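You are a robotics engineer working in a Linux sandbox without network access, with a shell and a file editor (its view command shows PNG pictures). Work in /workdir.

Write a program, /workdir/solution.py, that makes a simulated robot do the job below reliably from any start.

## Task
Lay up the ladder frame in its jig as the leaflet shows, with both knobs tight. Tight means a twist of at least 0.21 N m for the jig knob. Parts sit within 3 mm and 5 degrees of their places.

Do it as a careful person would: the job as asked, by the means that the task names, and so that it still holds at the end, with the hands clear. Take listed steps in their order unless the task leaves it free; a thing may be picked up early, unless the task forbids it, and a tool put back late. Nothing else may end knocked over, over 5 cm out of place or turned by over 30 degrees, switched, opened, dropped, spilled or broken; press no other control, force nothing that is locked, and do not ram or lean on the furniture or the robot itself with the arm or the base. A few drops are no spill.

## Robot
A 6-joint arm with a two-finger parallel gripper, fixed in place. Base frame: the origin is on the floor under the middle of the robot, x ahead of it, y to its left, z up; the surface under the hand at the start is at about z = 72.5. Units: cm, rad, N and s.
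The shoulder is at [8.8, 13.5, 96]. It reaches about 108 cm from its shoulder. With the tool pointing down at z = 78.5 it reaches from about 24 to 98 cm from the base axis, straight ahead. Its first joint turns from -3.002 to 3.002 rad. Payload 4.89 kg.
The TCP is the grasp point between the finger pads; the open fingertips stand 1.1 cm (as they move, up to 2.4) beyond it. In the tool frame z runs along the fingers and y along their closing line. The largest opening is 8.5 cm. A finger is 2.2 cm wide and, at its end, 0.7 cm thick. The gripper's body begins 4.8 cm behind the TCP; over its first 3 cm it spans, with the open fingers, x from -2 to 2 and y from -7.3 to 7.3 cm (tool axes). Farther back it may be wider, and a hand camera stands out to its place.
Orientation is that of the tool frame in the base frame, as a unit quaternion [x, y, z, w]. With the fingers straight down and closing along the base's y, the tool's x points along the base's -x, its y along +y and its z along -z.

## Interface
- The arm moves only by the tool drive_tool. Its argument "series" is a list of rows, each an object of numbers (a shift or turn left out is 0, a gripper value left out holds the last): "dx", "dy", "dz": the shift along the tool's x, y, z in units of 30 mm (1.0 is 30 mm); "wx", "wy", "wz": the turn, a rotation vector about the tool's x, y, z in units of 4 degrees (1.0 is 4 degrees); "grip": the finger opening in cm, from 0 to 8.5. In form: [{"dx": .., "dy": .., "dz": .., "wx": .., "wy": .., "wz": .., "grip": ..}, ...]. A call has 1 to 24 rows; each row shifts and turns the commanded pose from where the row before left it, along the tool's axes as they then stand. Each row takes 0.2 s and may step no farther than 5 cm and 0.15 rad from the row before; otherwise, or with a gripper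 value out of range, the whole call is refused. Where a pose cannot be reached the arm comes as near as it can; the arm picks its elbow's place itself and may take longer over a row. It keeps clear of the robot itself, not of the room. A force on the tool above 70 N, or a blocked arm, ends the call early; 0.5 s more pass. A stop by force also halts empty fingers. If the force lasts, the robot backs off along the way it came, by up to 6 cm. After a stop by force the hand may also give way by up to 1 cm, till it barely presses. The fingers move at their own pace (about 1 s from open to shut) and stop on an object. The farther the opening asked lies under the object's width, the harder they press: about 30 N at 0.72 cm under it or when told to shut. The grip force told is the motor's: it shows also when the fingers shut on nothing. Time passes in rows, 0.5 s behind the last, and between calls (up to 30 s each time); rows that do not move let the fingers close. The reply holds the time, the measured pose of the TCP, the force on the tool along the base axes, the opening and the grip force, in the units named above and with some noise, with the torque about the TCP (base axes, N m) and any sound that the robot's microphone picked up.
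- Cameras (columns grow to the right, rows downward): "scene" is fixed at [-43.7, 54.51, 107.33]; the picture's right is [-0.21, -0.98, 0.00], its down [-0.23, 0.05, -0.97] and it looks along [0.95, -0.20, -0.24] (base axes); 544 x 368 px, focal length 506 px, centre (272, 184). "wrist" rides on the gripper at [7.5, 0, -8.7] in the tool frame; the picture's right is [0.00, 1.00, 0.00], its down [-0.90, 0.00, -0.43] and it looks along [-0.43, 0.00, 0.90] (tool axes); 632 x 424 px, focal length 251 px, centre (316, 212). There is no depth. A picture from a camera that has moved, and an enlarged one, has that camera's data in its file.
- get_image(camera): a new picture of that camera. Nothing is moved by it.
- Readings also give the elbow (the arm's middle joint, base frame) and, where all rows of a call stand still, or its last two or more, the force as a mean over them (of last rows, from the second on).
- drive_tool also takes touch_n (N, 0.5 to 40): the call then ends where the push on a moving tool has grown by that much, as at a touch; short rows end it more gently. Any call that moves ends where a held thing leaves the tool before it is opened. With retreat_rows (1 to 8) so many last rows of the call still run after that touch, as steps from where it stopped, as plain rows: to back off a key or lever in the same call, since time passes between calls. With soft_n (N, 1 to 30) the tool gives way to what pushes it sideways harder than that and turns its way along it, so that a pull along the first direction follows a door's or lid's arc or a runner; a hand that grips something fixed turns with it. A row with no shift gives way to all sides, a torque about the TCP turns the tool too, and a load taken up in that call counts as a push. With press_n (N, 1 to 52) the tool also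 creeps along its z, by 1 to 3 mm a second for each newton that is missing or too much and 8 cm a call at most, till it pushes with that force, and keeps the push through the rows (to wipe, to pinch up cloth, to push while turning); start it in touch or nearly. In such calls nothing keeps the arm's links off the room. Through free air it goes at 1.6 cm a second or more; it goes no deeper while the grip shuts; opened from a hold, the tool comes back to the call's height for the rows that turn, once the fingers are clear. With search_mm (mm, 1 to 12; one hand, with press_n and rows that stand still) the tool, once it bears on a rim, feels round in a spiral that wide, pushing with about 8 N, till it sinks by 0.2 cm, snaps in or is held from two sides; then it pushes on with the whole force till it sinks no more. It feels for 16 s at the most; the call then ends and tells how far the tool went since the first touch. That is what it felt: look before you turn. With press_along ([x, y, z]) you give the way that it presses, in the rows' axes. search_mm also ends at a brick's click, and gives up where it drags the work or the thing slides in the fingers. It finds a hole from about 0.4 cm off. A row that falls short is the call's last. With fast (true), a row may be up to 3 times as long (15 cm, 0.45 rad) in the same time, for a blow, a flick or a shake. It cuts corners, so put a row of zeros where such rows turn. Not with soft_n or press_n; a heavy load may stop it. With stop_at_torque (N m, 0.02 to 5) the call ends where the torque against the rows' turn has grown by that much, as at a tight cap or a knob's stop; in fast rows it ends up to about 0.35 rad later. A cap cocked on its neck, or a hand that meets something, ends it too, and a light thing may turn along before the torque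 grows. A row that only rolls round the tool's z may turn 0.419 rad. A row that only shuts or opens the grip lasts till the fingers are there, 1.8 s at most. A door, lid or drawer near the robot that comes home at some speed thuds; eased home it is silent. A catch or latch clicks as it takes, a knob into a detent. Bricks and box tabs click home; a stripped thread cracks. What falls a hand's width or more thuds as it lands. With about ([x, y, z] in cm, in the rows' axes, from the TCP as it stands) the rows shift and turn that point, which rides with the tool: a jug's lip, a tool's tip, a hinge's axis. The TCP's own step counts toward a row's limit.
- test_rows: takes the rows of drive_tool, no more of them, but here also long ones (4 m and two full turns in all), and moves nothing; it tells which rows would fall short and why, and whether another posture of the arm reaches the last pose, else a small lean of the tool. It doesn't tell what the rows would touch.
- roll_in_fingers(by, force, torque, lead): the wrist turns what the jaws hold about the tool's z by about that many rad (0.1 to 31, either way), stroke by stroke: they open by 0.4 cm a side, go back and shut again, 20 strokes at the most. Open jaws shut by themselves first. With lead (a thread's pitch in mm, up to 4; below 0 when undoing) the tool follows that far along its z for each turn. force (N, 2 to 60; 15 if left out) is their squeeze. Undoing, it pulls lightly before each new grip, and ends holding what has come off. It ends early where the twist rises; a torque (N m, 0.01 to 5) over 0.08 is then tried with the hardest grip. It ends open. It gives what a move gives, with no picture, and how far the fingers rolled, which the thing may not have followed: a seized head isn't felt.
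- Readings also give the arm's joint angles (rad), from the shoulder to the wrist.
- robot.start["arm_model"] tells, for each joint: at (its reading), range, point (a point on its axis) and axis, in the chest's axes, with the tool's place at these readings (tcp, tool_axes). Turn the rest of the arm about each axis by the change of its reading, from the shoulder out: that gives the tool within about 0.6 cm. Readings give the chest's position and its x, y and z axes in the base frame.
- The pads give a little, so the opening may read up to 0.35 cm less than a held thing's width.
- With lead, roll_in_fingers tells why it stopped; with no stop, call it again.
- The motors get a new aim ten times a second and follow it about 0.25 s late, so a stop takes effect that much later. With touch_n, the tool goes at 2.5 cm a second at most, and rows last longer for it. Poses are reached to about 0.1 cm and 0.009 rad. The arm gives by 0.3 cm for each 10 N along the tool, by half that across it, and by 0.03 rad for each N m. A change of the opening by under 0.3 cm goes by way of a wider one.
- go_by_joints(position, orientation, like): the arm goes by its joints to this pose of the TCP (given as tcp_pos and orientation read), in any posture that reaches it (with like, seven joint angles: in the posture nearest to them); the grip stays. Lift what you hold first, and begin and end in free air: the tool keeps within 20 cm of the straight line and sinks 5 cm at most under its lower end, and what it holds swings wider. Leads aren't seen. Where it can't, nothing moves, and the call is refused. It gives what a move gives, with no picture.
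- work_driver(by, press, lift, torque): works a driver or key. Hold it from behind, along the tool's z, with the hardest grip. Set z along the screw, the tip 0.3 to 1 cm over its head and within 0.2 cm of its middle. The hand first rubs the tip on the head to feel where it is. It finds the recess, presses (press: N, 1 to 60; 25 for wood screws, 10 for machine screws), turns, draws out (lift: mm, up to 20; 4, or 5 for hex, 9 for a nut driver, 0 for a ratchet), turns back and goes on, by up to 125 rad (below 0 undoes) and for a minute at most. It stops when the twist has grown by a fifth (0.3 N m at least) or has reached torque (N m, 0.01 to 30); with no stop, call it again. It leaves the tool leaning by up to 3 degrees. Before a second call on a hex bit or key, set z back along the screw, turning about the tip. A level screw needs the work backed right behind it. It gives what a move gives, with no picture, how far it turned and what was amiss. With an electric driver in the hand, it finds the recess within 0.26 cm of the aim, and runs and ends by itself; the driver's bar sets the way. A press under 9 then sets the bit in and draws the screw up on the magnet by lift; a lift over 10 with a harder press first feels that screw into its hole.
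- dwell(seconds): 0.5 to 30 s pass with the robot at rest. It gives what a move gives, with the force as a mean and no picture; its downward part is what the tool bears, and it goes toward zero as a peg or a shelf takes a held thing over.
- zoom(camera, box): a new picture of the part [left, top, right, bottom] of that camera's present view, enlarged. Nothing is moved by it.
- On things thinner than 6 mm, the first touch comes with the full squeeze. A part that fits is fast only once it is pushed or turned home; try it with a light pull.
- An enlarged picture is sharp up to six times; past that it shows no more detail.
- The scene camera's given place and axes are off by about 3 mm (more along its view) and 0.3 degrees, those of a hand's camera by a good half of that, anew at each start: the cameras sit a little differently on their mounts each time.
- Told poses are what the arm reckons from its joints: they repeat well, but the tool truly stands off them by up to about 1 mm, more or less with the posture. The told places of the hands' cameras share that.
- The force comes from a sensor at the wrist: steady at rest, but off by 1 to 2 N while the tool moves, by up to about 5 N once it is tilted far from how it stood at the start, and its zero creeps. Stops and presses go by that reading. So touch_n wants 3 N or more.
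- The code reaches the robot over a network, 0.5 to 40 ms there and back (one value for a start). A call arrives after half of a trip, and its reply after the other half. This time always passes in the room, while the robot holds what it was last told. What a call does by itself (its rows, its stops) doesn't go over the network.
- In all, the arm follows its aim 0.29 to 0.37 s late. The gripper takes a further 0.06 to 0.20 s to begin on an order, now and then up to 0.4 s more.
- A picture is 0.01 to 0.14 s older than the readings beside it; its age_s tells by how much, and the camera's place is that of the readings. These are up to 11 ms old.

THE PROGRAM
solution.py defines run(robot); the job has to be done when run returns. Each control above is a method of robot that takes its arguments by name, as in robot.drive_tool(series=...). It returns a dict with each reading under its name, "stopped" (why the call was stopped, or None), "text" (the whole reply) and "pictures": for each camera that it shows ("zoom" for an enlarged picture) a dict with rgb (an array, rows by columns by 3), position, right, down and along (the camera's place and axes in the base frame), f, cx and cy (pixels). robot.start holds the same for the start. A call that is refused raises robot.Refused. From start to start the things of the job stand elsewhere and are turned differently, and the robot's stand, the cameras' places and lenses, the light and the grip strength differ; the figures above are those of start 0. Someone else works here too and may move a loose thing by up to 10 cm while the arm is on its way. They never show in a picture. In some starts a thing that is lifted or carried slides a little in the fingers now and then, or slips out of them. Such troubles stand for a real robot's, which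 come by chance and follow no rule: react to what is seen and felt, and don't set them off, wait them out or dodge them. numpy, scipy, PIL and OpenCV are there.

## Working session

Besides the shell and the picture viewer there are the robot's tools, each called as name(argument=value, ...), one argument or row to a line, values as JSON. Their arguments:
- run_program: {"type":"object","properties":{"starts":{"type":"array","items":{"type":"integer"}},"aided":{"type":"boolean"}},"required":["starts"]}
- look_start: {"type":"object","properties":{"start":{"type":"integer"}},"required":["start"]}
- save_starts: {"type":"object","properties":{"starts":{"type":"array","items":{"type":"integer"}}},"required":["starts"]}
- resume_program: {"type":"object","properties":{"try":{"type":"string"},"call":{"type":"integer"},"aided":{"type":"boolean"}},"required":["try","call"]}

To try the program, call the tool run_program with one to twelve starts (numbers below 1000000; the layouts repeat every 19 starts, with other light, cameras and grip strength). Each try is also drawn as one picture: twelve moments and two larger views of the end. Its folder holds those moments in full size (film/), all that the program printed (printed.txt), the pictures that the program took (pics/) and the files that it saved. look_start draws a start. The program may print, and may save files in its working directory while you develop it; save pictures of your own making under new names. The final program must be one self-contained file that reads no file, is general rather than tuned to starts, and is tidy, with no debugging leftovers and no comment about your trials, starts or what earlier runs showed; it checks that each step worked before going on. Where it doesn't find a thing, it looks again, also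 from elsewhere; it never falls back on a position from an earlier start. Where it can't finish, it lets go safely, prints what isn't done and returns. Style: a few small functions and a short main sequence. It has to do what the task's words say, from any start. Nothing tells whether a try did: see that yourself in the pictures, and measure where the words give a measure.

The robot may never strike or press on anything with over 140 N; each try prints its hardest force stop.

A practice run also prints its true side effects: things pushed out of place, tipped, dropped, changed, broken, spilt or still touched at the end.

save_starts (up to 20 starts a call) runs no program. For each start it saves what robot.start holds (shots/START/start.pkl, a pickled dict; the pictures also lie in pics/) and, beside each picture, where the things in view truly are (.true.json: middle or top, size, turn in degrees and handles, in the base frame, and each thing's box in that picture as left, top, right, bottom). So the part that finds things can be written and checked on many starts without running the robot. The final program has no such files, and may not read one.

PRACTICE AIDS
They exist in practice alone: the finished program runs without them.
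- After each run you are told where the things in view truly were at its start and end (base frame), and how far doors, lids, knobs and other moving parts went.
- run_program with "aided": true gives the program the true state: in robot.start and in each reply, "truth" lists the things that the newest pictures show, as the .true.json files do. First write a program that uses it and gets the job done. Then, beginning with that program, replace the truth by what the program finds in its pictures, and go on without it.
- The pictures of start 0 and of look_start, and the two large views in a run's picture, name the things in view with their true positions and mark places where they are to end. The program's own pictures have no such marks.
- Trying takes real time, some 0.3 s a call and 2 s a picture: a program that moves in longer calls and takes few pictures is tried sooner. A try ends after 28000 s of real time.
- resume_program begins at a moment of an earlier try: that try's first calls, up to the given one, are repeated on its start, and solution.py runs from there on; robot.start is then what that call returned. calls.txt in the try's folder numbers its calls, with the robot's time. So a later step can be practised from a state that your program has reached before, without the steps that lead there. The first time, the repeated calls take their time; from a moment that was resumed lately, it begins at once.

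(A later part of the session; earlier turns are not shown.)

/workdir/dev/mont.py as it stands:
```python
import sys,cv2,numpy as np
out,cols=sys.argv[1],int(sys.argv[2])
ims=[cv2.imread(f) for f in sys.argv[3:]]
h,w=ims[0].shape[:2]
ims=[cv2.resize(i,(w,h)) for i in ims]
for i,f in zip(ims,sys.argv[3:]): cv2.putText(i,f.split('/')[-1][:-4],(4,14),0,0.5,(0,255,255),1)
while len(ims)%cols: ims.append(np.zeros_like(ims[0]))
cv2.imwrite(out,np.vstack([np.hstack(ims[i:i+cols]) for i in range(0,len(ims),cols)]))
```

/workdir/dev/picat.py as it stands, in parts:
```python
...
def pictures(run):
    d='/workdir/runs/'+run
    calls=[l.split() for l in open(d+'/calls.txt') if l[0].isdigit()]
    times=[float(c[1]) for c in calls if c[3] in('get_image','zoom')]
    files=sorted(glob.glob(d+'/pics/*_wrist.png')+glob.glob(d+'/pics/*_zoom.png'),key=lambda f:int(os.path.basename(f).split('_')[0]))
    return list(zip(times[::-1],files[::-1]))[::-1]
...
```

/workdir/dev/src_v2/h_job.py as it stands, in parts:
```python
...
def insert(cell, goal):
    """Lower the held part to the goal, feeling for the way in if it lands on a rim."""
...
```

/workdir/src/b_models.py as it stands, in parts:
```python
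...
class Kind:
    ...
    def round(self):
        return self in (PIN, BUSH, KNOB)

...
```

run_program(
  starts=[191,192,193,195,197,198,199,201,202,203],
)

```text
start 191: the program ran to its end; ended at 988 s after 497 calls; force stops 0; side effects: none; picture: runs/029_start191/film.png
truly, at the start (base frame, cm): jig pin middle [82.7, 13.5, 75.2], turned -9.0 degrees; flanged bush middle [76.7, 37.1, 74.3], turned 23.0 degrees; jig pin middle [46.9, 16.9, 76.4], turned -4.0 degrees; flanged bush middle [52.7, 17.5, 74.3], turned -62.0 degrees; jig pin middle [45.4, 12.6, 75.2], turned 75.0 degrees; flanged bush middle [74.4, 17.2, 74.3], turned 133.0 degrees; jig pin middle [61.3, 0.9, 75.2], turned -34.0 degrees; flanged bush middle [89.2, 28.4, 74.3], turned 19.0 degrees; side rail middle [29.7, 55.9, 73.7], turned 45.0 degrees; slotted end tube middle [9.8, 63.3, 73.7], turned 34.0 degrees; lifting lug middle [71.1, 24.4, 76.2], turned -45.0 degrees; bridge clamp middle [28.5, 36.3, 73.1], turned -39.0 degrees; side rail middle [27.8, 63.6, 73.7], turned 52.0 degrees; slotted end tube middle [25.2, 84.3, 73.7], turned -129.0 degrees; lifting lug middle [74.2, 27.6, 76.2], turned -45.0 degrees; bridge clamp middle [42.4, 21.6, 73.1], turned -44.0 degrees
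truly, at the end (base frame, cm): jig pin middle [62.4, 39.5, 77.0], turned 22.0 degrees; flanged bush middle [42.9, 56.0, 78.1], turned 38.0 degrees; jig pin middle [33.1, 41.8, 77.0], turned 9.0 degrees; flanged bush middle [32.5, 45.5, 78.1], turned -99.0 degrees; jig pin middle [46.6, 55.4, 77.0], turned 119.0 degrees; flanged bush middle [52.7, 25.4, 78.1], turned -167.0 degrees; jig pin middle [48.9, 25.9, 77.0], turned -4.0 degrees; flanged bush middle [63.0, 35.8, 78.1], turned 66.0 degrees; side rail middle [52.9, 45.9, 77.3], turned -45.0 degrees; slotted end tube middle [37.4, 51.1, 77.3], turned 45.0 degrees; lifting lug middle [37.3, 51.1, 79.3], turned 45.0 degrees; bridge clamp middle [42.5, 45.8, 79.2], turned 45.0 degrees; side rail middle [42.6, 35.4, 77.3], turned -45.0 degrees; slotted end tube middle [58.1, 30.2, 77.3], turned -135.0 degrees; lifting lug middle [58.1, 30.3, 79.3], turned 45.0 degrees; bridge clamp middle [52.9, 35.4, 79.2], turned 45.0 degrees
The frame is laid up and clamped.

start 192: the program ran to its end; ended at 1024 s after 491 calls; force stops 0; side effects: none; picture: runs/029_start192/film.png
truly, at the start (base frame, cm): jig pin middle [83.9, 3.5, 75.2], turned 119.0 degrees; flanged bush middle [81.8, 38.9, 74.3], turned -51.0 degrees; jig pin middle [60.5, 8.3, 75.2], turned -22.0 degrees; flanged bush middle [73.7, -0.3, 74.3], turned -49.0 degrees; jig pin middle [60.3, 16.8, 75.2], turned -55.0 degrees; flanged bush middle [91.6, 29.8, 74.3], turned 59.0 degrees; jig pin middle [70.1, 24.7, 75.2], turned 70.0 degrees; flanged bush middle [79.9, -3.9, 74.3], turned 35.0 degrees; side rail middle [35.0, 53.7, 73.7], turned 40.0 degrees; slotted end tube middle [26.3, 65.3, 73.7], turned 38.0 degrees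; lifting lug middle [78.1, 24.4, 76.2], turned -45.0 degrees; bridge clamp middle [11.4, 66.3, 73.1], turned 54.0 degrees; side rail middle [32.4, 61.6, 73.7], turned 43.0 degrees; slotted end tube middle [36.8, 79.8, 73.7], turned 71.0 degrees; lifting lug middle [81.3, 27.6, 76.2], turned -45.0 degrees; bridge clamp middle [47.7, 22.5, 73.1], turned -58.0 degrees
truly, at the end (base frame, cm): jig pin middle [69.5, 39.5, 77.0], turned 146.0 degrees; flanged bush middle [39.6, 45.6, 78.1], turned -7.0 degrees; jig pin middle [56.0, 26.0, 77.0], turned -8.0 degrees; flanged bush middle [59.7, 25.5, 78.1], turned -18.0 degrees; jig pin middle [40.1, 41.8, 77.0], turned -26.0 degrees; flanged bush middle [50.0, 55.9, 78.1], turned 59.0 degrees; jig pin middle [53.7, 55.4, 77.0], turned 113.0 degrees; flanged bush middle [70.2, 35.7, 78.1], turned 110.0 degrees; side rail middle [60.0, 45.8, 77.3], turned -45.0 degrees; slotted end tube middle [44.4, 51.1, 77.3], turned 45.0 degrees; lifting lug middle [44.4, 51.1, 79.3], turned 45.0 degrees; bridge clamp middle [60.0, 35.4, 79.2], turned 45.0 degrees; side rail middle [49.6, 35.5, 77.3], turned -45.0 degrees; slotted end tube middle [65.2, 30.3, 77.3], turned 45.0 degrees; lifting lug middle [65.2, 30.3, 79.3], turned 45.0 degrees; bridge clamp middle [49.5, 45.9, 79.2], turned 45.0 degrees
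The frame is laid up and clamped.

start 193: the program ran to its end; ended at 1073 s after 527 calls; force stops 0; side effects: none; picture: runs/029_start193/film.png
truly, at the start (base frame, cm): jig pin middle [39.0, 27.4, 75.2], turned 77.0 degrees; flanged bush middle [84.2, 43.0, 74.3], turned -98.0 degrees; jig pin middle [54.2, 16.4, 76.4], turned -30.0 degrees; flanged bush middle [93.0, 14.7, 74.3], turned 91.0 degrees; jig pin middle [71.9, 18.4, 75.2], turned 123.0 degrees; flanged bush middle [80.3, 39.1, 74.3], turned -88.0 degrees; jig pin middle [93.3, 3.5, 75.2], turned 104.0 degrees; flanged bush middle [79.4, 28.3, 74.3], turned 47.0 degrees; side rail middle [40.3, 52.3, 73.7], turned 45.0 degrees; slotted end tube middle [18.3, 63.2, 73.7], turned 44.0 degrees; lifting lug middle [85.2, 23.4, 76.2], turned -44.0 degrees; bridge clamp middle [39.9, 34.8, 73.1], turned -51.0 degrees; side rail middle [37.4, 57.6, 73.7], turned 40.0 degrees; slotted end tube middle [37.0, 83.0, 73.7], turned -38.0 degrees; lifting lug middle [88.4, 26.6, 76.2], turned -44.0 degrees; bridge clamp middle [54.0, 17.2, 73.1], turned -57.0 degrees
truly, at the end (base frame, cm): jig pin middle [43.6, 38.3, 77.0], turned 91.0 degrees; flanged bush middle [53.5, 52.4, 78.1], turned 144.0 degrees; jig pin middle [57.2, 51.8, 77.0], turned 2.0 degrees; flanged bush middle [73.6, 32.2, 78.1], turned 152.0 degrees; jig pin middle [59.5, 22.4, 77.0], turned 137.0 degrees; flanged bush middle [43.1, 42.1, 78.1], turned -45.0 degrees; jig pin middle [73.0, 36.0, 77.0], turned 119.0 degrees; flanged bush middle [63.2, 21.9, 78.1], turned 107.0 degrees; side rail middle [63.5, 42.3, 77.3], turned -45.0 degrees; slotted end tube middle [47.9, 47.6, 77.3], turned 45.0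 degrees; lifting lug middle [47.9, 47.6, 79.3], turned 45.0 degrees; bridge clamp middle [63.6, 32.0, 79.2], turned -135.0 degrees; side rail middle [53.1, 32.0, 77.3], turned -45.0 degrees; slotted end tube middle [68.7, 26.7, 77.3], turned -135.0 degrees; lifting lug middle [68.7, 26.7, 79.3], turned 45.0 degrees; bridge clamp middle [53.2, 42.4, 79.2], turned 45.0 degrees
The frame is laid up and clamped.

start 195: the program ran to its end; ended at 1090 s after 527 calls; force stops 0; side effects: none; picture: runs/029_start195/film.png
truly, at the start (base frame, cm): jig pin middle [75.1, 5.2, 75.2], turned -180.0 degrees; flanged bush middle [77.8, 38.3, 74.3], turned 154.0 degrees; jig pin middle [87.5, 0.3, 75.2], turned 159.0 degrees; flanged bush middle [66.3, -0.9, 74.3], turned 22.0 degrees; jig pin middle [72.2, 44.2, 75.2], turned 148.0 degrees; flanged bush middle [102.6, 21.7, 74.3], turned 151.0 degrees; jig pin middle [62.4, 8.8, 75.2], turned -94.0 degrees; flanged bush middle [66.1, 16.1, 74.3], turned 49.0 degrees; side rail middle [44.2, 54.5, 73.7], turned 46.0 degrees; slotted end tube middle [20.4, 56.2, 73.7], turned -31.0 degrees; lifting lug middle [81.7, 20.9, 76.2], turned -45.0 degrees; bridge clamp middle [40.1, 33.4, 73.1], turned -38.0 degrees; side rail middle [40.5, 58.5, 73.7], turned 46.0 degrees; slotted end tube middle [29.7, 71.5, 73.7], turned 109.0 degrees; lifting lug middle [84.9, 24.0, 76.2], turned -45.0 degrees; bridge clamp middle [53.4, 19.3, 73.1], turned -40.0 degrees
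truly, at the end (base frame, cm): jig pin middle [59.5, 22.4, 77.0], turned -165.0 degrees; flanged bush middle [53.4, 52.4, 78.1], turned 143.0 degrees; jig pin middle [73.1, 36.0, 77.0], turned 180.0 degrees; flanged bush middle [63.2, 21.9, 78.1], turned 51.0 degrees; jig pin middle [43.7, 38.3, 77.0], turned 150.0 degrees; flanged bush middle [73.6, 32.3, 78.1], turned -142.0 degrees; jig pin middle [57.2, 51.8, 77.0], turned -64.0 degrees; flanged bush middle [43.1, 42.2, 78.1], turned 155.0 degrees; side rail middle [53.2, 32.0, 77.3], turned -45.0 degrees; slotted end tube middle [48.0, 47.5, 77.3], turned -135.0 degrees; lifting lug middle [48.0, 47.5, 79.3], turned 45.0 degrees; bridge clamp middle [63.6, 31.9, 79.2], turned 45.0 degrees; side rail middle [63.5, 42.3, 77.3], turned -45.0 degrees; slotted end tube middle [68.8, 26.7, 77.3], turned 45.0 degrees; lifting lug middle [68.7, 26.8, 79.3], turned 45.0 degrees; bridge clamp middle [53.1, 42.4, 79.2], turned 45.0 degrees
Trying again: the fingers met something by the end tube.
The frame is laid up and clamped.

start 197: the program ran to its end; ended at 1076 s after 526 calls; force stops 0; side effects: none; picture: runs/029_start197/film.png
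truly, at the start (base frame, cm): jig pin middle [60.5, 7.1, 75.2], turned 108.0 degrees; flanged bush middle [87.5, 14.5, 74.3], turned -109.0 degrees; jig pin middle [67.1, -2.3, 75.2], turned 154.0 degrees; flanged bush middle [80.5, 5.6, 74.3], turned -108.0 degrees; jig pin middle [66.4, 15.6, 75.2], turned -142.0 degrees; jig pin middle [50.0, 21.4, 75.2], turned -16.0 degrees; flanged bush middle [84.1, 8.9, 74.3], turned -132.0 degrees; side rail middle [41.3, 54.7, 73.7], turned 43.0 degrees; slotted end tube middle [21.0, 58.1, 73.7], turned 12.0 degrees; lifting lug middle [81.7, 20.9, 76.2], turned -45.0 degrees; bridge clamp middle [37.2, 31.4, 73.1], turned -47.0 degrees; side rail middle [34.4, 57.4, 73.7], turned 51.0 degrees; slotted end tube middle [37.3, 76.8, 73.7], turned 164.0 degrees; lifting lug middle [84.9, 24.0, 76.2], turned -45.0 degrees; bridge clamp middle [54.0, 19.3, 73.1], turned -55.0 degrees; plain middle tube middle [79.4, -3.2, 73.7], turned -45.0 degrees
truly, at the end (base frame, cm): jig pin middle [59.6, 22.5, 77.0], turned 124.0 degrees; flanged bush middle [43.1, 42.1, 78.1], turned -53.0 degrees; jig pin middle [73.0, 36.0, 77.0], turned -176.0 degrees; flanged bush middle [63.2, 22.0, 78.1], turned -98.0 degrees; jig pin middle [57.2, 51.8, 77.0], turned -121.0 degrees; flanged bush middle [53.3, 52.4, 78.1], turned -171.0 degrees; jig pin middle [43.6, 38.2, 77.0], turned 11.0 degrees; flanged bush middle [73.5, 32.2, 78.1], turned -73.0 degrees; side rail middle [63.4, 42.3, 77.3], turned -45.0 degrees; slotted end tube middle [47.9, 47.5, 77.3], turned 45.0 degrees; lifting lug middle [47.9, 47.5, 79.3], turned 45.0 degrees; bridge clamp middle [53.2, 42.3, 79.2], turned 45.0 degrees; side rail middle [53.2, 32.0,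 77.3], turned -45.0 degrees; slotted end tube middle [68.8, 26.7, 77.3], turned -135.0 degrees; lifting lug middle [68.8, 26.7, 79.3], turned 45.0 degrees; bridge clamp middle [63.6, 31.9, 79.2], turned 45.0 degrees
Trying again: the fingers met something by the clamp.
The frame is laid up and clamped.

start 198: the program ran to its end; ended at 1304 s after 605 calls; force stops 0; side effects: none; picture: runs/029_start198/film.png
truly, at the start (base frame, cm): jig pin middle [43.2, 31.4, 75.2], turned 86.0 degrees; flanged bush middle [88.1, 19.7, 74.3], turned 166.0 degrees; jig pin middle [58.2, 12.5, 75.2], turned -36.0 degrees; flanged bush middle [71.3, 49.7, 74.4], turned 147.0 degrees; jig pin middle [51.1, 24.6, 76.4], turned -162.0 degrees; flanged bush middle [94.5, 13.6, 74.3], turned 45.0 degrees; jig pin middle [74.2, 31.5, 73.5], turned 118.0 degrees; flanged bush middle [86.4, 39.6, 74.3], turned 92.0 degrees; side rail middle [40.1, 60.1, 73.7], turned 42.0 degrees; slotted end tube middle [20.1, 71.2, 73.7], turned 6.0 degrees; lifting lug middle [81.7, 27.9, 76.2], turned -45.0 degrees; bridge clamp middle [37.2, 38.7, 73.1], turned 113.0 degrees; side rail middle [33.6, 64.7, 73.7], turned 45.0 degrees; slotted end tube middle [39.6, 83.8, 73.7], turned 89.0 degrees; lifting lug middle [84.9, 31.1, 76.2], turned -45.0 degrees; bridge clamp middle [53.3, 21.0, 73.1], turned -48.0 degrees
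truly, at the end (base frame, cm): jig pin middle [43.6, 45.4, 77.0], turned 101.0 degrees; flanged bush middle [53.4, 59.5, 78.1], turned -164.0 degrees; jig pin middle [59.5, 29.5, 77.0], turned -11.0 degrees; flanged bush middle [73.7, 39.3, 78.1], turned 75.0 degrees; jig pin middle [57.2, 58.9, 77.0], turned -127.0 degrees; flanged bush middle [63.3, 29.1, 78.1], turned 60.0 degrees; jig pin middle [73.0, 43.1, 77.0], turned -4.0 degrees; flanged bush middle [43.1, 49.3, 78.1], turned 136.0 degrees; side rail middle [63.5, 49.4, 77.3], turned -45.0 degrees; slotted end tube middle [68.8, 33.9, 77.3], turned 45.0 degrees; lifting lug middle [48.0, 54.7, 79.3], turned 45.0 degrees; bridge clamp middle [53.1, 49.4, 79.2], turned 45.0 degrees; side rail middle [53.2, 39.1, 77.3], turned -45.0 degrees; slotted end tube middle [48.0, 54.7, 77.3], turned 45.0 degrees; lifting lug middle [68.8, 33.9, 79.3], turned 44.0 degrees; bridge clamp middle [63.6, 38.9, 79.2], turned 45.0 degrees
Trying again: the pin is not where it was.
Trying again: the part slipped out of the fingers.
Trying again: the part slipped out of the fingers.
The frame is laid up and clamped.

start 199: the program ran to its end; ended at 1187 s after 562 calls; force stops 0; side effects: none; picture: runs/029_start199/film.png
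truly, at the start (base frame, cm): jig pin middle [54.5, 11.4, 75.2], turned 76.0 degrees; flanged bush middle [54.0, 21.9, 73.4], turned -171.0 degrees; jig pin middle [50.3, 14.8, 75.2], turned -66.0 degrees; flanged bush middle [79.3, 0.4, 74.3], turned -14.0 degrees; jig pin middle [62.5, 19.7, 75.2], turned -159.0 degrees; flanged bush middle [62.5, 5.3, 74.3], turned -66.0 degrees; jig pin middle [67.2, 0.6, 75.2], turned -112.0 degrees; flanged bush middle [77.7, 40.9, 74.3], turned -124.0 degrees; side rail middle [59.7, 60.5, 73.7], turned -45.0 degrees; slotted end tube middle [12.3, 61.5, 73.7], turned -1.0 degrees; lifting lug middle [78.1, 24.4, 76.2], turned -45.0 degrees; bridge clamp middle [23.7, 46.9, 73.1], turned -51.0 degrees; side rail middle [34.7, 66.1, 73.7], turned 41.0 degrees; slotted end tube middle [40.2, 82.6, 73.7], turned -127.0 degrees; lifting lug middle [81.3, 27.6, 76.2], turned -45.0 degrees; bridge clamp middle [50.3, 20.6, 73.1], turned -45.0 degrees
truly, at the end (base frame, cm): jig pin middle [56.0, 26.0, 77.0], turned 91.0 degrees; flanged bush middle [70.1, 35.7, 78.1], turned 113.0 degrees; jig pin middle [40.1, 41.8, 77.0], turned -37.0 degrees; flanged bush middle [59.8, 25.4, 78.1], turned 14.0 degrees; jig pin middle [53.7, 55.3, 77.0], turned -79.0 degrees; flanged bush middle [50.0, 55.9, 78.1], turned -38.0 degrees; jig pin middle [69.5, 39.5, 77.0], turned -82.0 degrees; flanged bush middle [39.6, 45.5, 78.1], turned -79.0 degrees; side rail middle [60.0, 45.8, 77.3], turned -45.0 degrees; slotted end tube middle [65.4, 30.3, 77.3], turned 45.0 degrees; lifting lug middle [44.2, 51.1, 79.3], turned 45.0 degrees; bridge clamp middle [60.0, 35.4, 79.2], turned -135.0 degrees; side rail middle [49.6, 35.4, 77.3],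 turned -45.0 degrees; slotted end tube middle [44.3, 51.0, 77.3], turned -135.0 degrees; lifting lug middle [65.4, 30.3, 79.3], turned 45.0 degrees; bridge clamp middle [49.6, 46.0, 79.2], turned 45.0 degrees
Trying again: the part slipped out of the fingers.
Trying again: the part slipped out of the fingers.
The frame is laid up and clamped.

start 201: the program ran to its end; ended at 2104 s after 992 calls; force stops 0; side effects: jig bush0 on the floor; picture: runs/029_start201/film.png
truly, at the start (base frame, cm): jig pin middle [79.8, 17.7, 75.2], turned 63.0 degrees; flanged bush middle [45.5, 19.8, 74.3], turned 44.0 degrees; jig pin middle [48.2, 27.0, 75.2], turned 83.0 degrees; flanged bush middle [79.1, 39.6, 74.3], turned -68.0 degrees; jig pin middle [38.6, 29.3, 75.2], turned -95.0 degrees; flanged bush middle [67.4, 54.9, 74.3], turned -91.0 degrees; jig pin middle [58.5, 11.2, 75.2], turned -24.0 degrees; flanged bush middle [82.6, 33.4, 74.3], turned -79.0 degrees; side rail middle [22.6, 75.6, 73.7], turned -148.0 degrees; slotted end tube middle [22.3, 60.5, 73.7], turned 27.0 degrees; lifting lug middle [78.1, 24.4, 76.2], turned -45.0 degrees; bridge clamp middle [31.3, 43.3, 73.1], turned 141.0 degrees; side rail middle [42.0, 66.4, 73.7], turned -126.0 degrees; slotted end tube middle [47.7, 83.1, 73.7], turned -136.0 degrees; lifting lug middle [81.3, 27.6, 76.2], turned -45.0 degrees; bridge clamp middle [50.3, 20.6, 73.1], turned -45.0 degrees
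truly, at the end (base frame, cm): jig pin middle [69.5, 39.5, 77.0], turned 74.0 degrees; jig pin middle [53.7, 55.4, 77.0], turned 79.0 degrees; flanged bush middle [50.0, 55.9, 78.1], turned -53.0 degrees; jig pin middle [40.1, 41.8, 77.0], turned -93.0 degrees; flanged bush middle [39.6, 45.5, 78.1], turned -54.0 degrees; jig pin middle [55.9, 26.0, 77.0], turned -8.0 degrees; flanged bush middle [59.8, 25.3, 78.1], turned -108.0 degrees; side rail middle [49.7, 35.4, 77.3], turned 135.0 degrees; slotted end tube middle [44.4, 51.1, 77.3], turned 45.0 degrees; lifting lug middle [78.1, 24.4, 76.2], turned -45.0 degrees; bridge clamp middle [31.3, 43.3, 73.1], turned 141.0 degrees; side rail middle [60.0, 45.8, 77.3], turned 135.0 degrees; slotted end tube middle [65.3, 30.3, 77.3], turned -135.0 degrees; lifting lug middle [81.3, 27.6, 76.2], turned -45.0 degrees; bridge clamp middle [50.3, 20.6, 73.1], turned -45.0 degrees; plain middle tube middle [54.8, 40.6, 77.3], turned 45.0 degrees
Trying again: the part slipped out of the fingers.
Trying again: no part for the next seat can be taken.
Trying again: no part for the next seat can be taken.
Trying again: no part for the next seat can be taken.
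Trying again: no part for the next seat can be taken.
Trying again: no part for the next seat can be taken.
Trying again: no part for the next seat can be taken.
Trying again: no part for the next seat can be taken.
Trying again: no part for the next seat can be taken.
Trying again: no part for the next seat can be taken.
Trying again: no part for the next seat can be taken.
Trying again: no part for the next seat can be taken.
Trying again: no part for the next seat can be taken.
Trying again: no part for the next seat can be taken.
Trying again: no part for the next seat can be taken.
Trying again: no part for the next seat can be taken.
Trying again: no part for the next seat can be taken.
Stopped: a bush could not be seated.
Not done: bush, lug, lug, clamp, clamp, knob, knob.

start 202: the program ran to its end; ended at 1015 s after 502 calls; force stops 0; side effects: none; picture: runs/029_start202/film.png
truly, at the start (base frame, cm): jig pin middle [62.6, 15.1, 75.2], turned -42.0 degrees; flanged bush middle [90.7, 7.9, 74.3], turned 163.0 degrees; jig pin middle [56.9, 27.1, 75.2], turned 123.0 degrees; flanged bush middle [64.6, 7.9, 74.3], turned 58.0 degrees; jig pin middle [46.2, 27.9, 75.2], turned 13.0 degrees; flanged bush middle [65.4, 60.4, 74.3], turned -45.0 degrees; jig pin middle [94.7, 31.6, 75.2], turned -61.0 degrees; flanged bush middle [89.5, 33.2, 75.0], turned -52.0 degrees; side rail middle [41.7, 61.6, 73.7], turned 47.0 degrees; slotted end tube middle [24.4, 71.1, 73.7], turned 71.0 degrees; lifting lug middle [82.1, 29.4, 76.2], turned -41.0 degrees; bridge clamp middle [39.6, 39.4, 73.1], turned -50.0 degrees; side rail middle [36.0, 65.3, 73.7], turned 50.0 degrees; slotted end tube middle [32.4, 85.4, 73.7], turned -72.0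 degrees; lifting lug middle [85.0, 32.8, 76.2], turned -41.0 degrees; bridge clamp middle [53.9, 24.2, 73.1], turned -45.0 degrees
truly, at the end (base frame, cm): jig pin middle [59.5, 29.5, 77.0], turned -28.0 degrees; flanged bush middle [73.6, 39.2, 78.1], turned -143.0 degrees; jig pin middle [57.2, 58.9, 77.0], turned 152.0 degrees; flanged bush middle [63.3, 28.9, 78.1], turned 83.0 degrees; jig pin middle [43.7, 45.3, 77.0], turned 32.0 degrees; flanged bush middle [43.1, 49.1, 78.1], turned -29.0 degrees; jig pin middle [73.0, 43.1, 77.0], turned -48.0 degrees; flanged bush middle [53.5, 59.5, 78.1], turned -53.0 degrees; side rail middle [63.6, 49.3, 77.3], turned -45.0 degrees; slotted end tube middle [47.9, 54.6, 77.3], turned 45.0 degrees; lifting lug middle [47.9, 54.6, 79.3], turned 45.0 degrees; bridge clamp middle [53.1, 49.4, 79.2], turned 45.0 degrees; side rail middle [53.1, 39.0, 77.3], turned -45.0 degrees; slotted end tube middle [68.8, 33.8, 77.3], turned -135.0 degrees; lifting lug middle [68.8, 33.8, 79.3], turned 45.0 degrees; bridge clamp middle [63.6, 39.0, 79.2], turned 45.0 degrees
The frame is laid up and clamped.

start 203: the program ran to its end; ended at 1236 s after 583 calls; force stops 0; side effects: none; picture: runs/029_start203/film.png
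truly, at the start (base frame, cm): jig pin middle [93.1, 10.0, 75.2], turned 29.0 degrees; flanged bush middle [81.3, 44.7, 74.3], turned 76.0 degrees; jig pin middle [96.8, 7.4, 75.2], turned -43.0 degrees; jig pin middle [54.0, 28.6, 75.2], turned 114.0 degrees; flanged bush middle [96.9, 15.4, 74.3], turned 125.0 degrees; jig pin middle [69.9, 4.3, 75.2], turned 143.0 degrees; flanged bush middle [90.1, 35.1, 74.3], turned -20.0 degrees; side rail middle [44.4, 55.5, 73.7], turned 44.0 degrees; slotted end tube middle [24.1, 67.9, 73.7], turned -5.0 degrees; lifting lug middle [88.5, 22.0, 76.2], turned -51.0 degrees; bridge clamp middle [43.0, 36.1, 73.1], turned -48.0 degrees; side rail middle [42.7, 66.0, 73.7], turned 56.0 degrees; slotted end tube middle [44.2, 83.4, 73.7], turned -124.0 degrees; lifting lug middle [92.0, 24.8, 76.2], turned -51.0 degrees; bridge clamp middle [57.3, 18.1, 73.1], turned -38.0 degrees; plain middle tube middle [87.1, -3.9, 73.7], turned -104.0 degrees
truly, at the end (base frame, cm): jig pin middle [60.7, 55.4, 77.0], turned 59.0 degrees; flanged bush middle [46.6, 45.6, 78.1], turned 107.0 degrees; jig pin middle [63.0, 26.0, 77.0], turned -26.0 degrees; flanged bush middle [77.1, 35.8, 78.1], turned 38.0 degrees; jig pin middle [76.6, 39.5, 77.0], turned 160.0 degrees; flanged bush middle [66.8, 25.4, 78.1], turned 140.0 degrees; jig pin middle [47.2, 41.8, 77.0], turned 173.0 degrees; flanged bush middle [57.1, 55.9, 78.1], turned -19.0 degrees; side rail middle [67.1, 45.8, 77.3], turned -45.0 degrees; slotted end tube middle [51.4, 51.0, 77.3], turned 45.0 degrees; lifting lug middle [51.5, 51.0, 79.3], turned 45.0 degrees; bridge clamp middle [56.6, 45.9, 79.2], turned 45.0 degrees; side rail middle [56.7, 35.5, 77.3],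 turned -45.0 degrees; slotted end tube middle [72.4, 30.3, 77.3], turned -135.0 degrees; lifting lug middle [72.4, 30.3, 79.3], turned 45.0 degrees; bridge clamp middle [67.1, 35.4, 79.2], turned 45.0 degrees
Trying again: the part slipped out of the fingers.
Trying again: the fingers did not get the pin.
Trying again: the fingers met something by the pin.
The frame is laid up and clamped.
```

View /workdir/runs/029_start201/film.png

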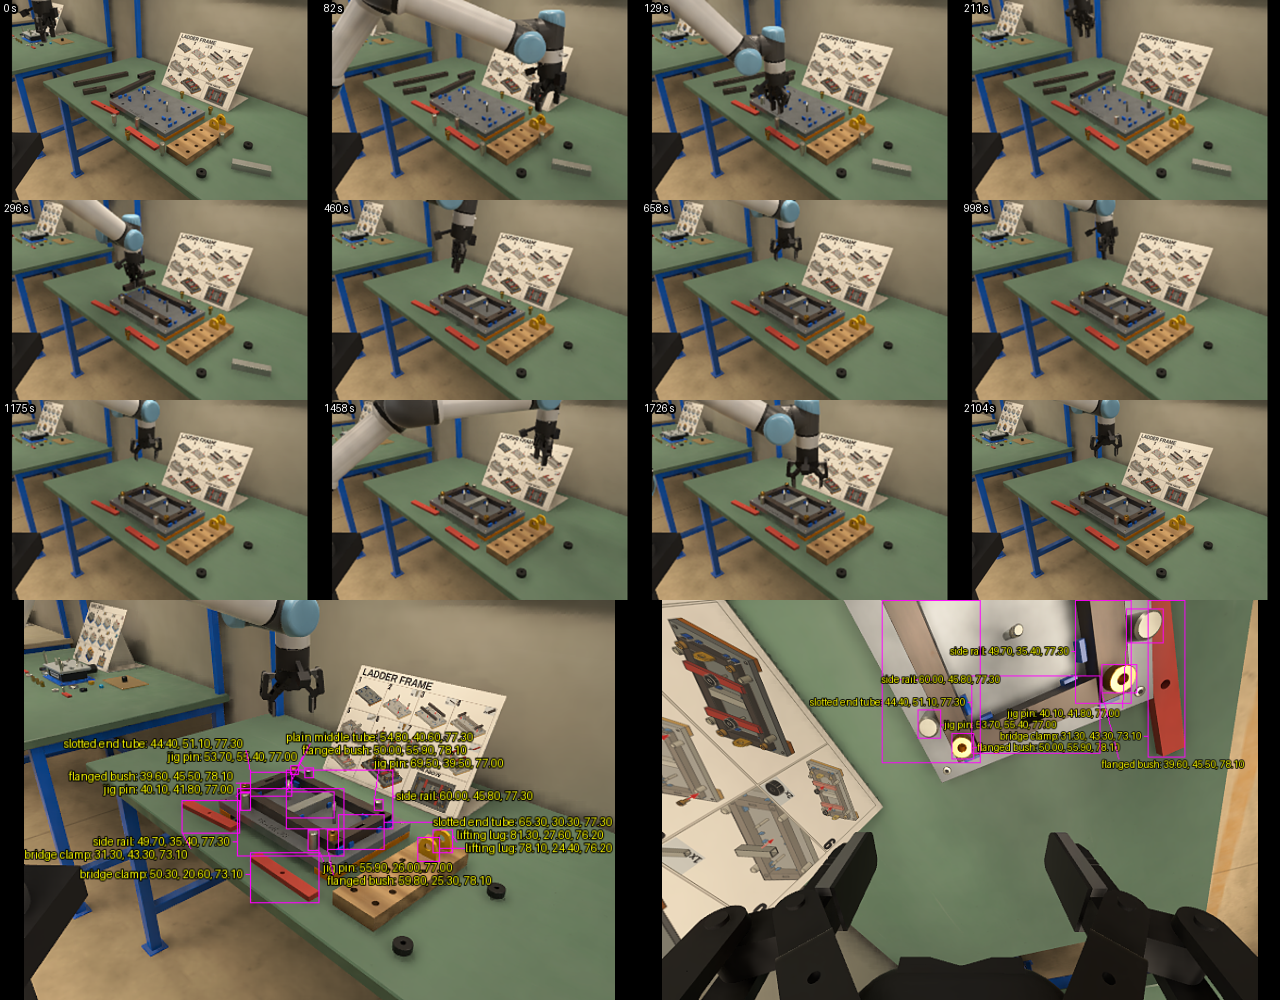

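```bash
cd /workdir; cat dev/picat.py; awk '$2>=380 && $2<=560' runs/029_start201/calls.txt | cut -c1-150 | tr '\n' ';' | cut -c1-5000; ls runs/029_start201/film
```

```text
"""picat.py RUN T0 T1: the pictures taken between these times"""
import sys,glob,os
def pictures(run):
    d='/workdir/runs/'+run
    calls=[l.split() for l in open(d+'/calls.txt') if l[0].isdigit()]
    times=[float(c[1]) for c in calls if c[3] in('get_image','zoom')]
    files=sorted(glob.glob(d+'/pics/*_wrist.png')+glob.glob(d+'/pics/*_zoom.png'),key=lambda f:int(os.path.basename(f).split('_')[0]))
    return list(zip(times[::-1],files[::-1]))[::-1]
if __name__=='__main__':
    print(' '.join(f for t,f in pictures(sys.argv[1]) if float(sys.argv[2])<=t<=float(sys.argv[3]) and (len(sys.argv)<5 or sys.argv[4] in f)))
264 382.4 s drive_tool;265 383.7 s drive_tool;266 384.9 s drive_tool;267 387.8 s drive_tool;268 389.0 s drive_tool;269 390.5 s drive_tool;270 392.3 s drive_tool;271 394.6 s drive_tool;272 394.6 s get_image;273 396.5 s drive_tool;274 396.5 s get_image;275 398.4 s drive_tool;276 398.4 s get_image;277 407.0 s drive_tool;278 407.0 s get_image;279 407.1 s zoom;280 411.6 s drive_tool;281 411.6 s get_image;282 411.6 s zoom;283 422.2 s drive_tool;284 422.2 s get_image;285 424.7 s drive_tool;286 424.8 s get_image;287 426.6 s drive_tool;288 426.7 s get_image;289 428.3 s drive_tool;290 428.4 s get_image;291 430.6 s drive_tool;292 430.6 s get_image;293 432.9 s drive_tool;294 432.9 s get_image;295 435.0 s drive_tool;296 435.1 s get_image;297 437.1 s drive_tool;298 437.2 s get_image;299 439.0 s drive_tool;300 439.1 s get_image;301 440.9 s drive_tool;302 441.0 s get_image;303 443.2 s drive_tool;304 443.3 s get_image;305 445.1 s drive_tool;306 445.2 s get_image;307 447.6 s drive_tool;308 447.7 s get_image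;309 460.2 s drive_tool;310 463.1 s drive_tool;311 463.1 s get_image;312 463.1 s zoom;313 464.4 s drive_tool;314 465.5 s drive_tool;315 468.5 s drive_tool;316 470.0 s drive_tool;317 471.2 s drive_tool;318 476.5 s drive_tool;319 476.6 s get_image;320 476.6 s zoom;321 477.7 s drive_tool;322 477.8 s get_image;323 477.8 s zoom;324 478.8 s drive_tool;325 481.6 s drive_tool;326 482.7 s drive_tool;327 484.3 s drive_tool;328 485.6 s drive_tool;329 487.0 s drive_tool;330 487.1 s get_image;331 487.1 s zoom;332 488.5 s drive_tool;333 491.8 s drive_tool;334 491.8 s get_image;335 491.9 s zoom;336 493.2 s drive_tool;337 494.2 s drive_tool;338 497.2 s drive_tool;339 498.5 s drive_tool;340 499.7 s drive_tool;341 505.2 s drive_tool;342 506.1 s drive_tool;343 506.1 s get_image;344 506.2 s zoom;345 507.3 s drive_tool;346 507.3 s get_image;347 507.4 s zoom;348 508.3 s drive_tool;349 511.2 s drive_tool;350 512.5 s drive_tool;351 514.1 s drive_tool;352 515.5 s drive_tool;353 517.0 s drive_tool;354 517.0 s get_image;355 517.1 s zoom;356 518.7 s drive_tool;357 521.9 s drive_tool;358 521.9 s get_image;359 522.0 s zoom;360 523.3 s drive_tool;361 524.3 s drive_tool;362 527.4 s drive_tool;363 528.8 s drive_tool;364 530.0 s drive_tool;365 534.7 s drive_tool;366 534.8 s get_image;367 534.8 s zoom;368 536.4 s drive_tool;369 536.4 s get_image;370 536.4 s zoom;371 537.8 s drive_tool;372 540.8 s drive_tool;373 542.0 s drive_tool;374 543.5 s drive_tool;375 544.7 s drive_tool;376 546.2 s drive_tool;377 546.2 s get_image;378 546.2 s zoom;379 549.8 s drive_tool;380 549.8 s get_image;381 549.9 s zoom;382 551.4 s drive_tool;383 553.1 s drive_tool;384 553.1 s get_image;385 555.0 s drive_tool;386 555.0 s get_image;387 556.9 s drive_tool;388 556.9 s get_image;
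00_0s.png
01_82s.png
02_129s.png
03_211s.png
04_296s.png
05_460s.png
06_658s.png
07_998s.png
08_1175s.png
09_1458s.png
10_1726s.png
11_2104s.png
```

```bash
cd /workdir; python dev/mont.py /tmp/m.png 3 $(python dev/picat.py 029_start201 380 412 wrist); python dev/picat.py 029_start201 378 412; python - <<'E'
import json,sys,numpy as np
sys.path.insert(0,'/workdir/dev')
from picat import pictures
for t,f in pictures('029_start201'):
    if 378<t<413 and 'wrist' in f: print(t,json.load(open(f.replace('.png','.json')))['position'])
d=np.array([45.5-54.8,19.8-40.65]); a=-np.pi/4; print(d@[np.cos(a),np.sin(a)],d@[-np.sin(a),np.cos(a)])
E
```

```text
/workdir/runs/029_start201/pics/305_wrist.png /workdir/runs/029_start201/pics/307_wrist.png /workdir/runs/029_start201/pics/309_wrist.png /workdir/runs/029_start201/pics/311_wrist.png /workdir/runs/029_start201/pics/312_zoom.png /workdir/runs/029_start201/pics/315_wrist.png /workdir/runs/029_start201/pics/316_zoom.png
394.6 [48.96, 34.73, 105.31]
396.5 [35.24, 33.45, 105.36]
398.4 [42.91, 22.25, 105.37]
407.0 [73.92, 38.73, 99.64]
411.6 [79.21, 25.89, 99.59]
8.167083322704622 -21.319269452774407
```

View /tmp/m.png

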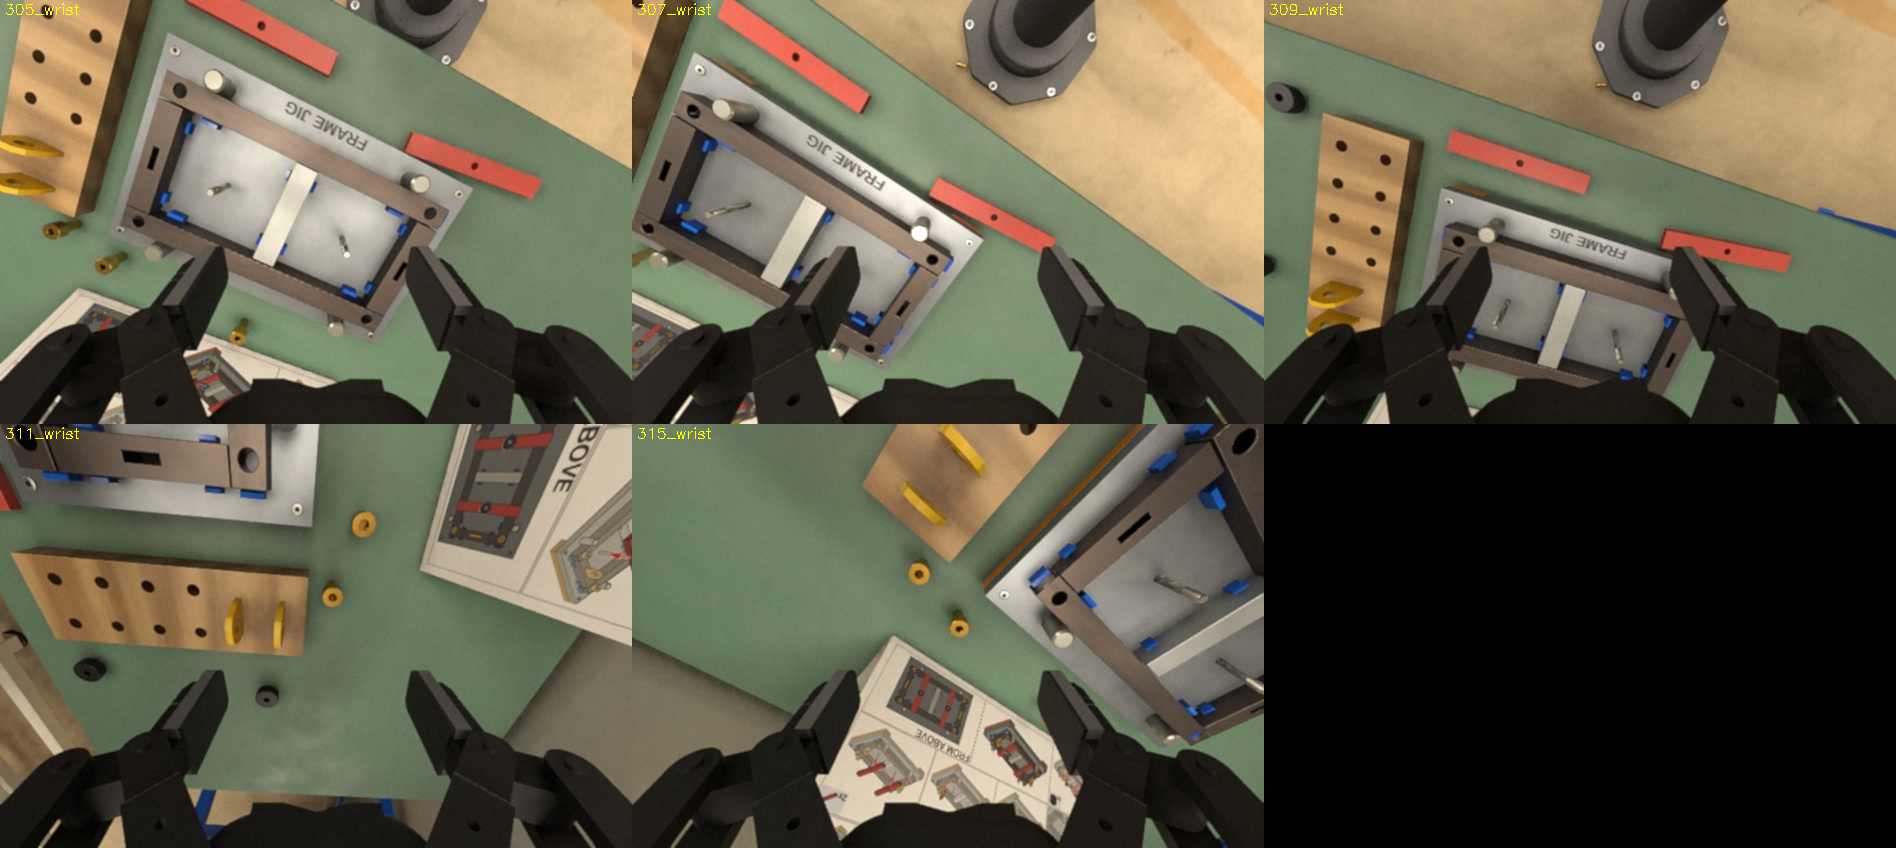

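```bash
cd /workdir; python - <<'E'
import json,sys,numpy as np
sys.path.insert(0,'/workdir/dev')
from picat import pictures
for t,f in pictures('029_start203'):
    if 40<t<420: print('%.0f'%t,f.split('/')[-1][:-4],np.round(json.load(open(f.replace('.png','.json')))['position']).astype(int).tolist(),end='; ')
E
```

```text
40 035_wrist [79, 2, 108]; 43 038_wrist [66, 16, 108]; 44 040_wrist [76, 26, 108]; 47 042_wrist [50, 29, 108]; 80 046_wrist [49, 24, 97]; 80 047_zoom [49, 24, 97]; 97 061_wrist [58, 36, 105]; 99 063_wrist [44, 35, 105]; 101 065_wrist [52, 24, 105]; 112 068_wrist [50, 30, 95]; 112 069_zoom [50, 30, 95]; 116 071_wrist [56, 17, 95]; 116 072_zoom [56, 17, 95]; 141 076_wrist [63, 4, 97]; 141 077_zoom [63, 4, 97]; 156 087_wrist [41, 38, 92]; 156 088_zoom [41, 38, 92]; 158 090_wrist [41, 38, 91]; 158 091_zoom [41, 38, 91]; 167 099_wrist [41, 38, 98]; 167 100_zoom [41, 38, 98]; 180 104_wrist [86, 10, 97]; 180 105_zoom [86, 10, 97]; 197 115_wrist [54, 52, 92]; 197 116_zoom [54, 52, 92]; 198 118_wrist [54, 51, 91]; 198 119_zoom [54, 51, 91]; 207 126_wrist [54, 51, 98]; 208 127_zoom [54, 51, 98]; 218 131_wrist [87, 8, 95]; 218 132_zoom [87, 8, 95]; 232 140_wrist [54, 24, 91]; 232 141_zoom [54, 24, 91]; 233 143_wrist [54, 24, 90]; 233 144_zoom [54, 24, 90]; 243 152_wrist [53, 23, 97]; 243 153_zoom [53, 23, 97]; 257 157_wrist [60, 20, 95]; 257 158_zoom [60, 20, 95]; 271 168_wrist [61, 22, 105]; 273 170_wrist [55, 35, 105]; 275 172_wrist [47, 23, 105]; 284 175_wrist [48, 32, 95]; 284 176_zoom [48, 32, 95]; 288 178_wrist [54, 19, 95]; 288 179_zoom [54, 19, 95]; 309 183_wrist [57, 22, 95]; 309 184_zoom [57, 22, 95]; 324 193_wrist [57, 35, 105]; 326 195_wrist [46, 26, 105]; 328 197_wrist [58, 21, 105]; 339 199_wrist [48, 32, 95]; 339 200_zoom [48, 32, 95]; 343 203_wrist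 [54, 20, 95]; 343 204_zoom [54, 20, 95]; 365 209_wrist [57, 21, 95]; 365 210_zoom [57, 21, 95]; 378 217_wrist [64, 37, 82]; 378 218_zoom [64, 37, 82]; 379 220_wrist [64, 37, 82]; 379 221_zoom [64, 37, 82]; 389 229_wrist [56, 35, 85]; 389 230_zoom [56, 35, 85]; 393 233_wrist [36, 47, 112]; 393 234_zoom [36, 47, 112]; 408 242_wrist [62, 51, 94]; 408 243_zoom [62, 51, 94]; 409 245_wrist [62, 51, 93]; 409 246_zoom [62, 51, 93]; 
```

```bash
cd /workdir/runs/029_start203/pics; python /workdir/dev/mont.py /tmp/m.png 4 047_zoom.png 063_wrist.png 069_zoom.png 072_zoom.png 157_wrist.png 158_zoom.png 176_zoom.png 179_zoom.png 184_zoom.png 200_zoom.png 210_zoom.png 218_zoom.png
```

```text
(no output)
```

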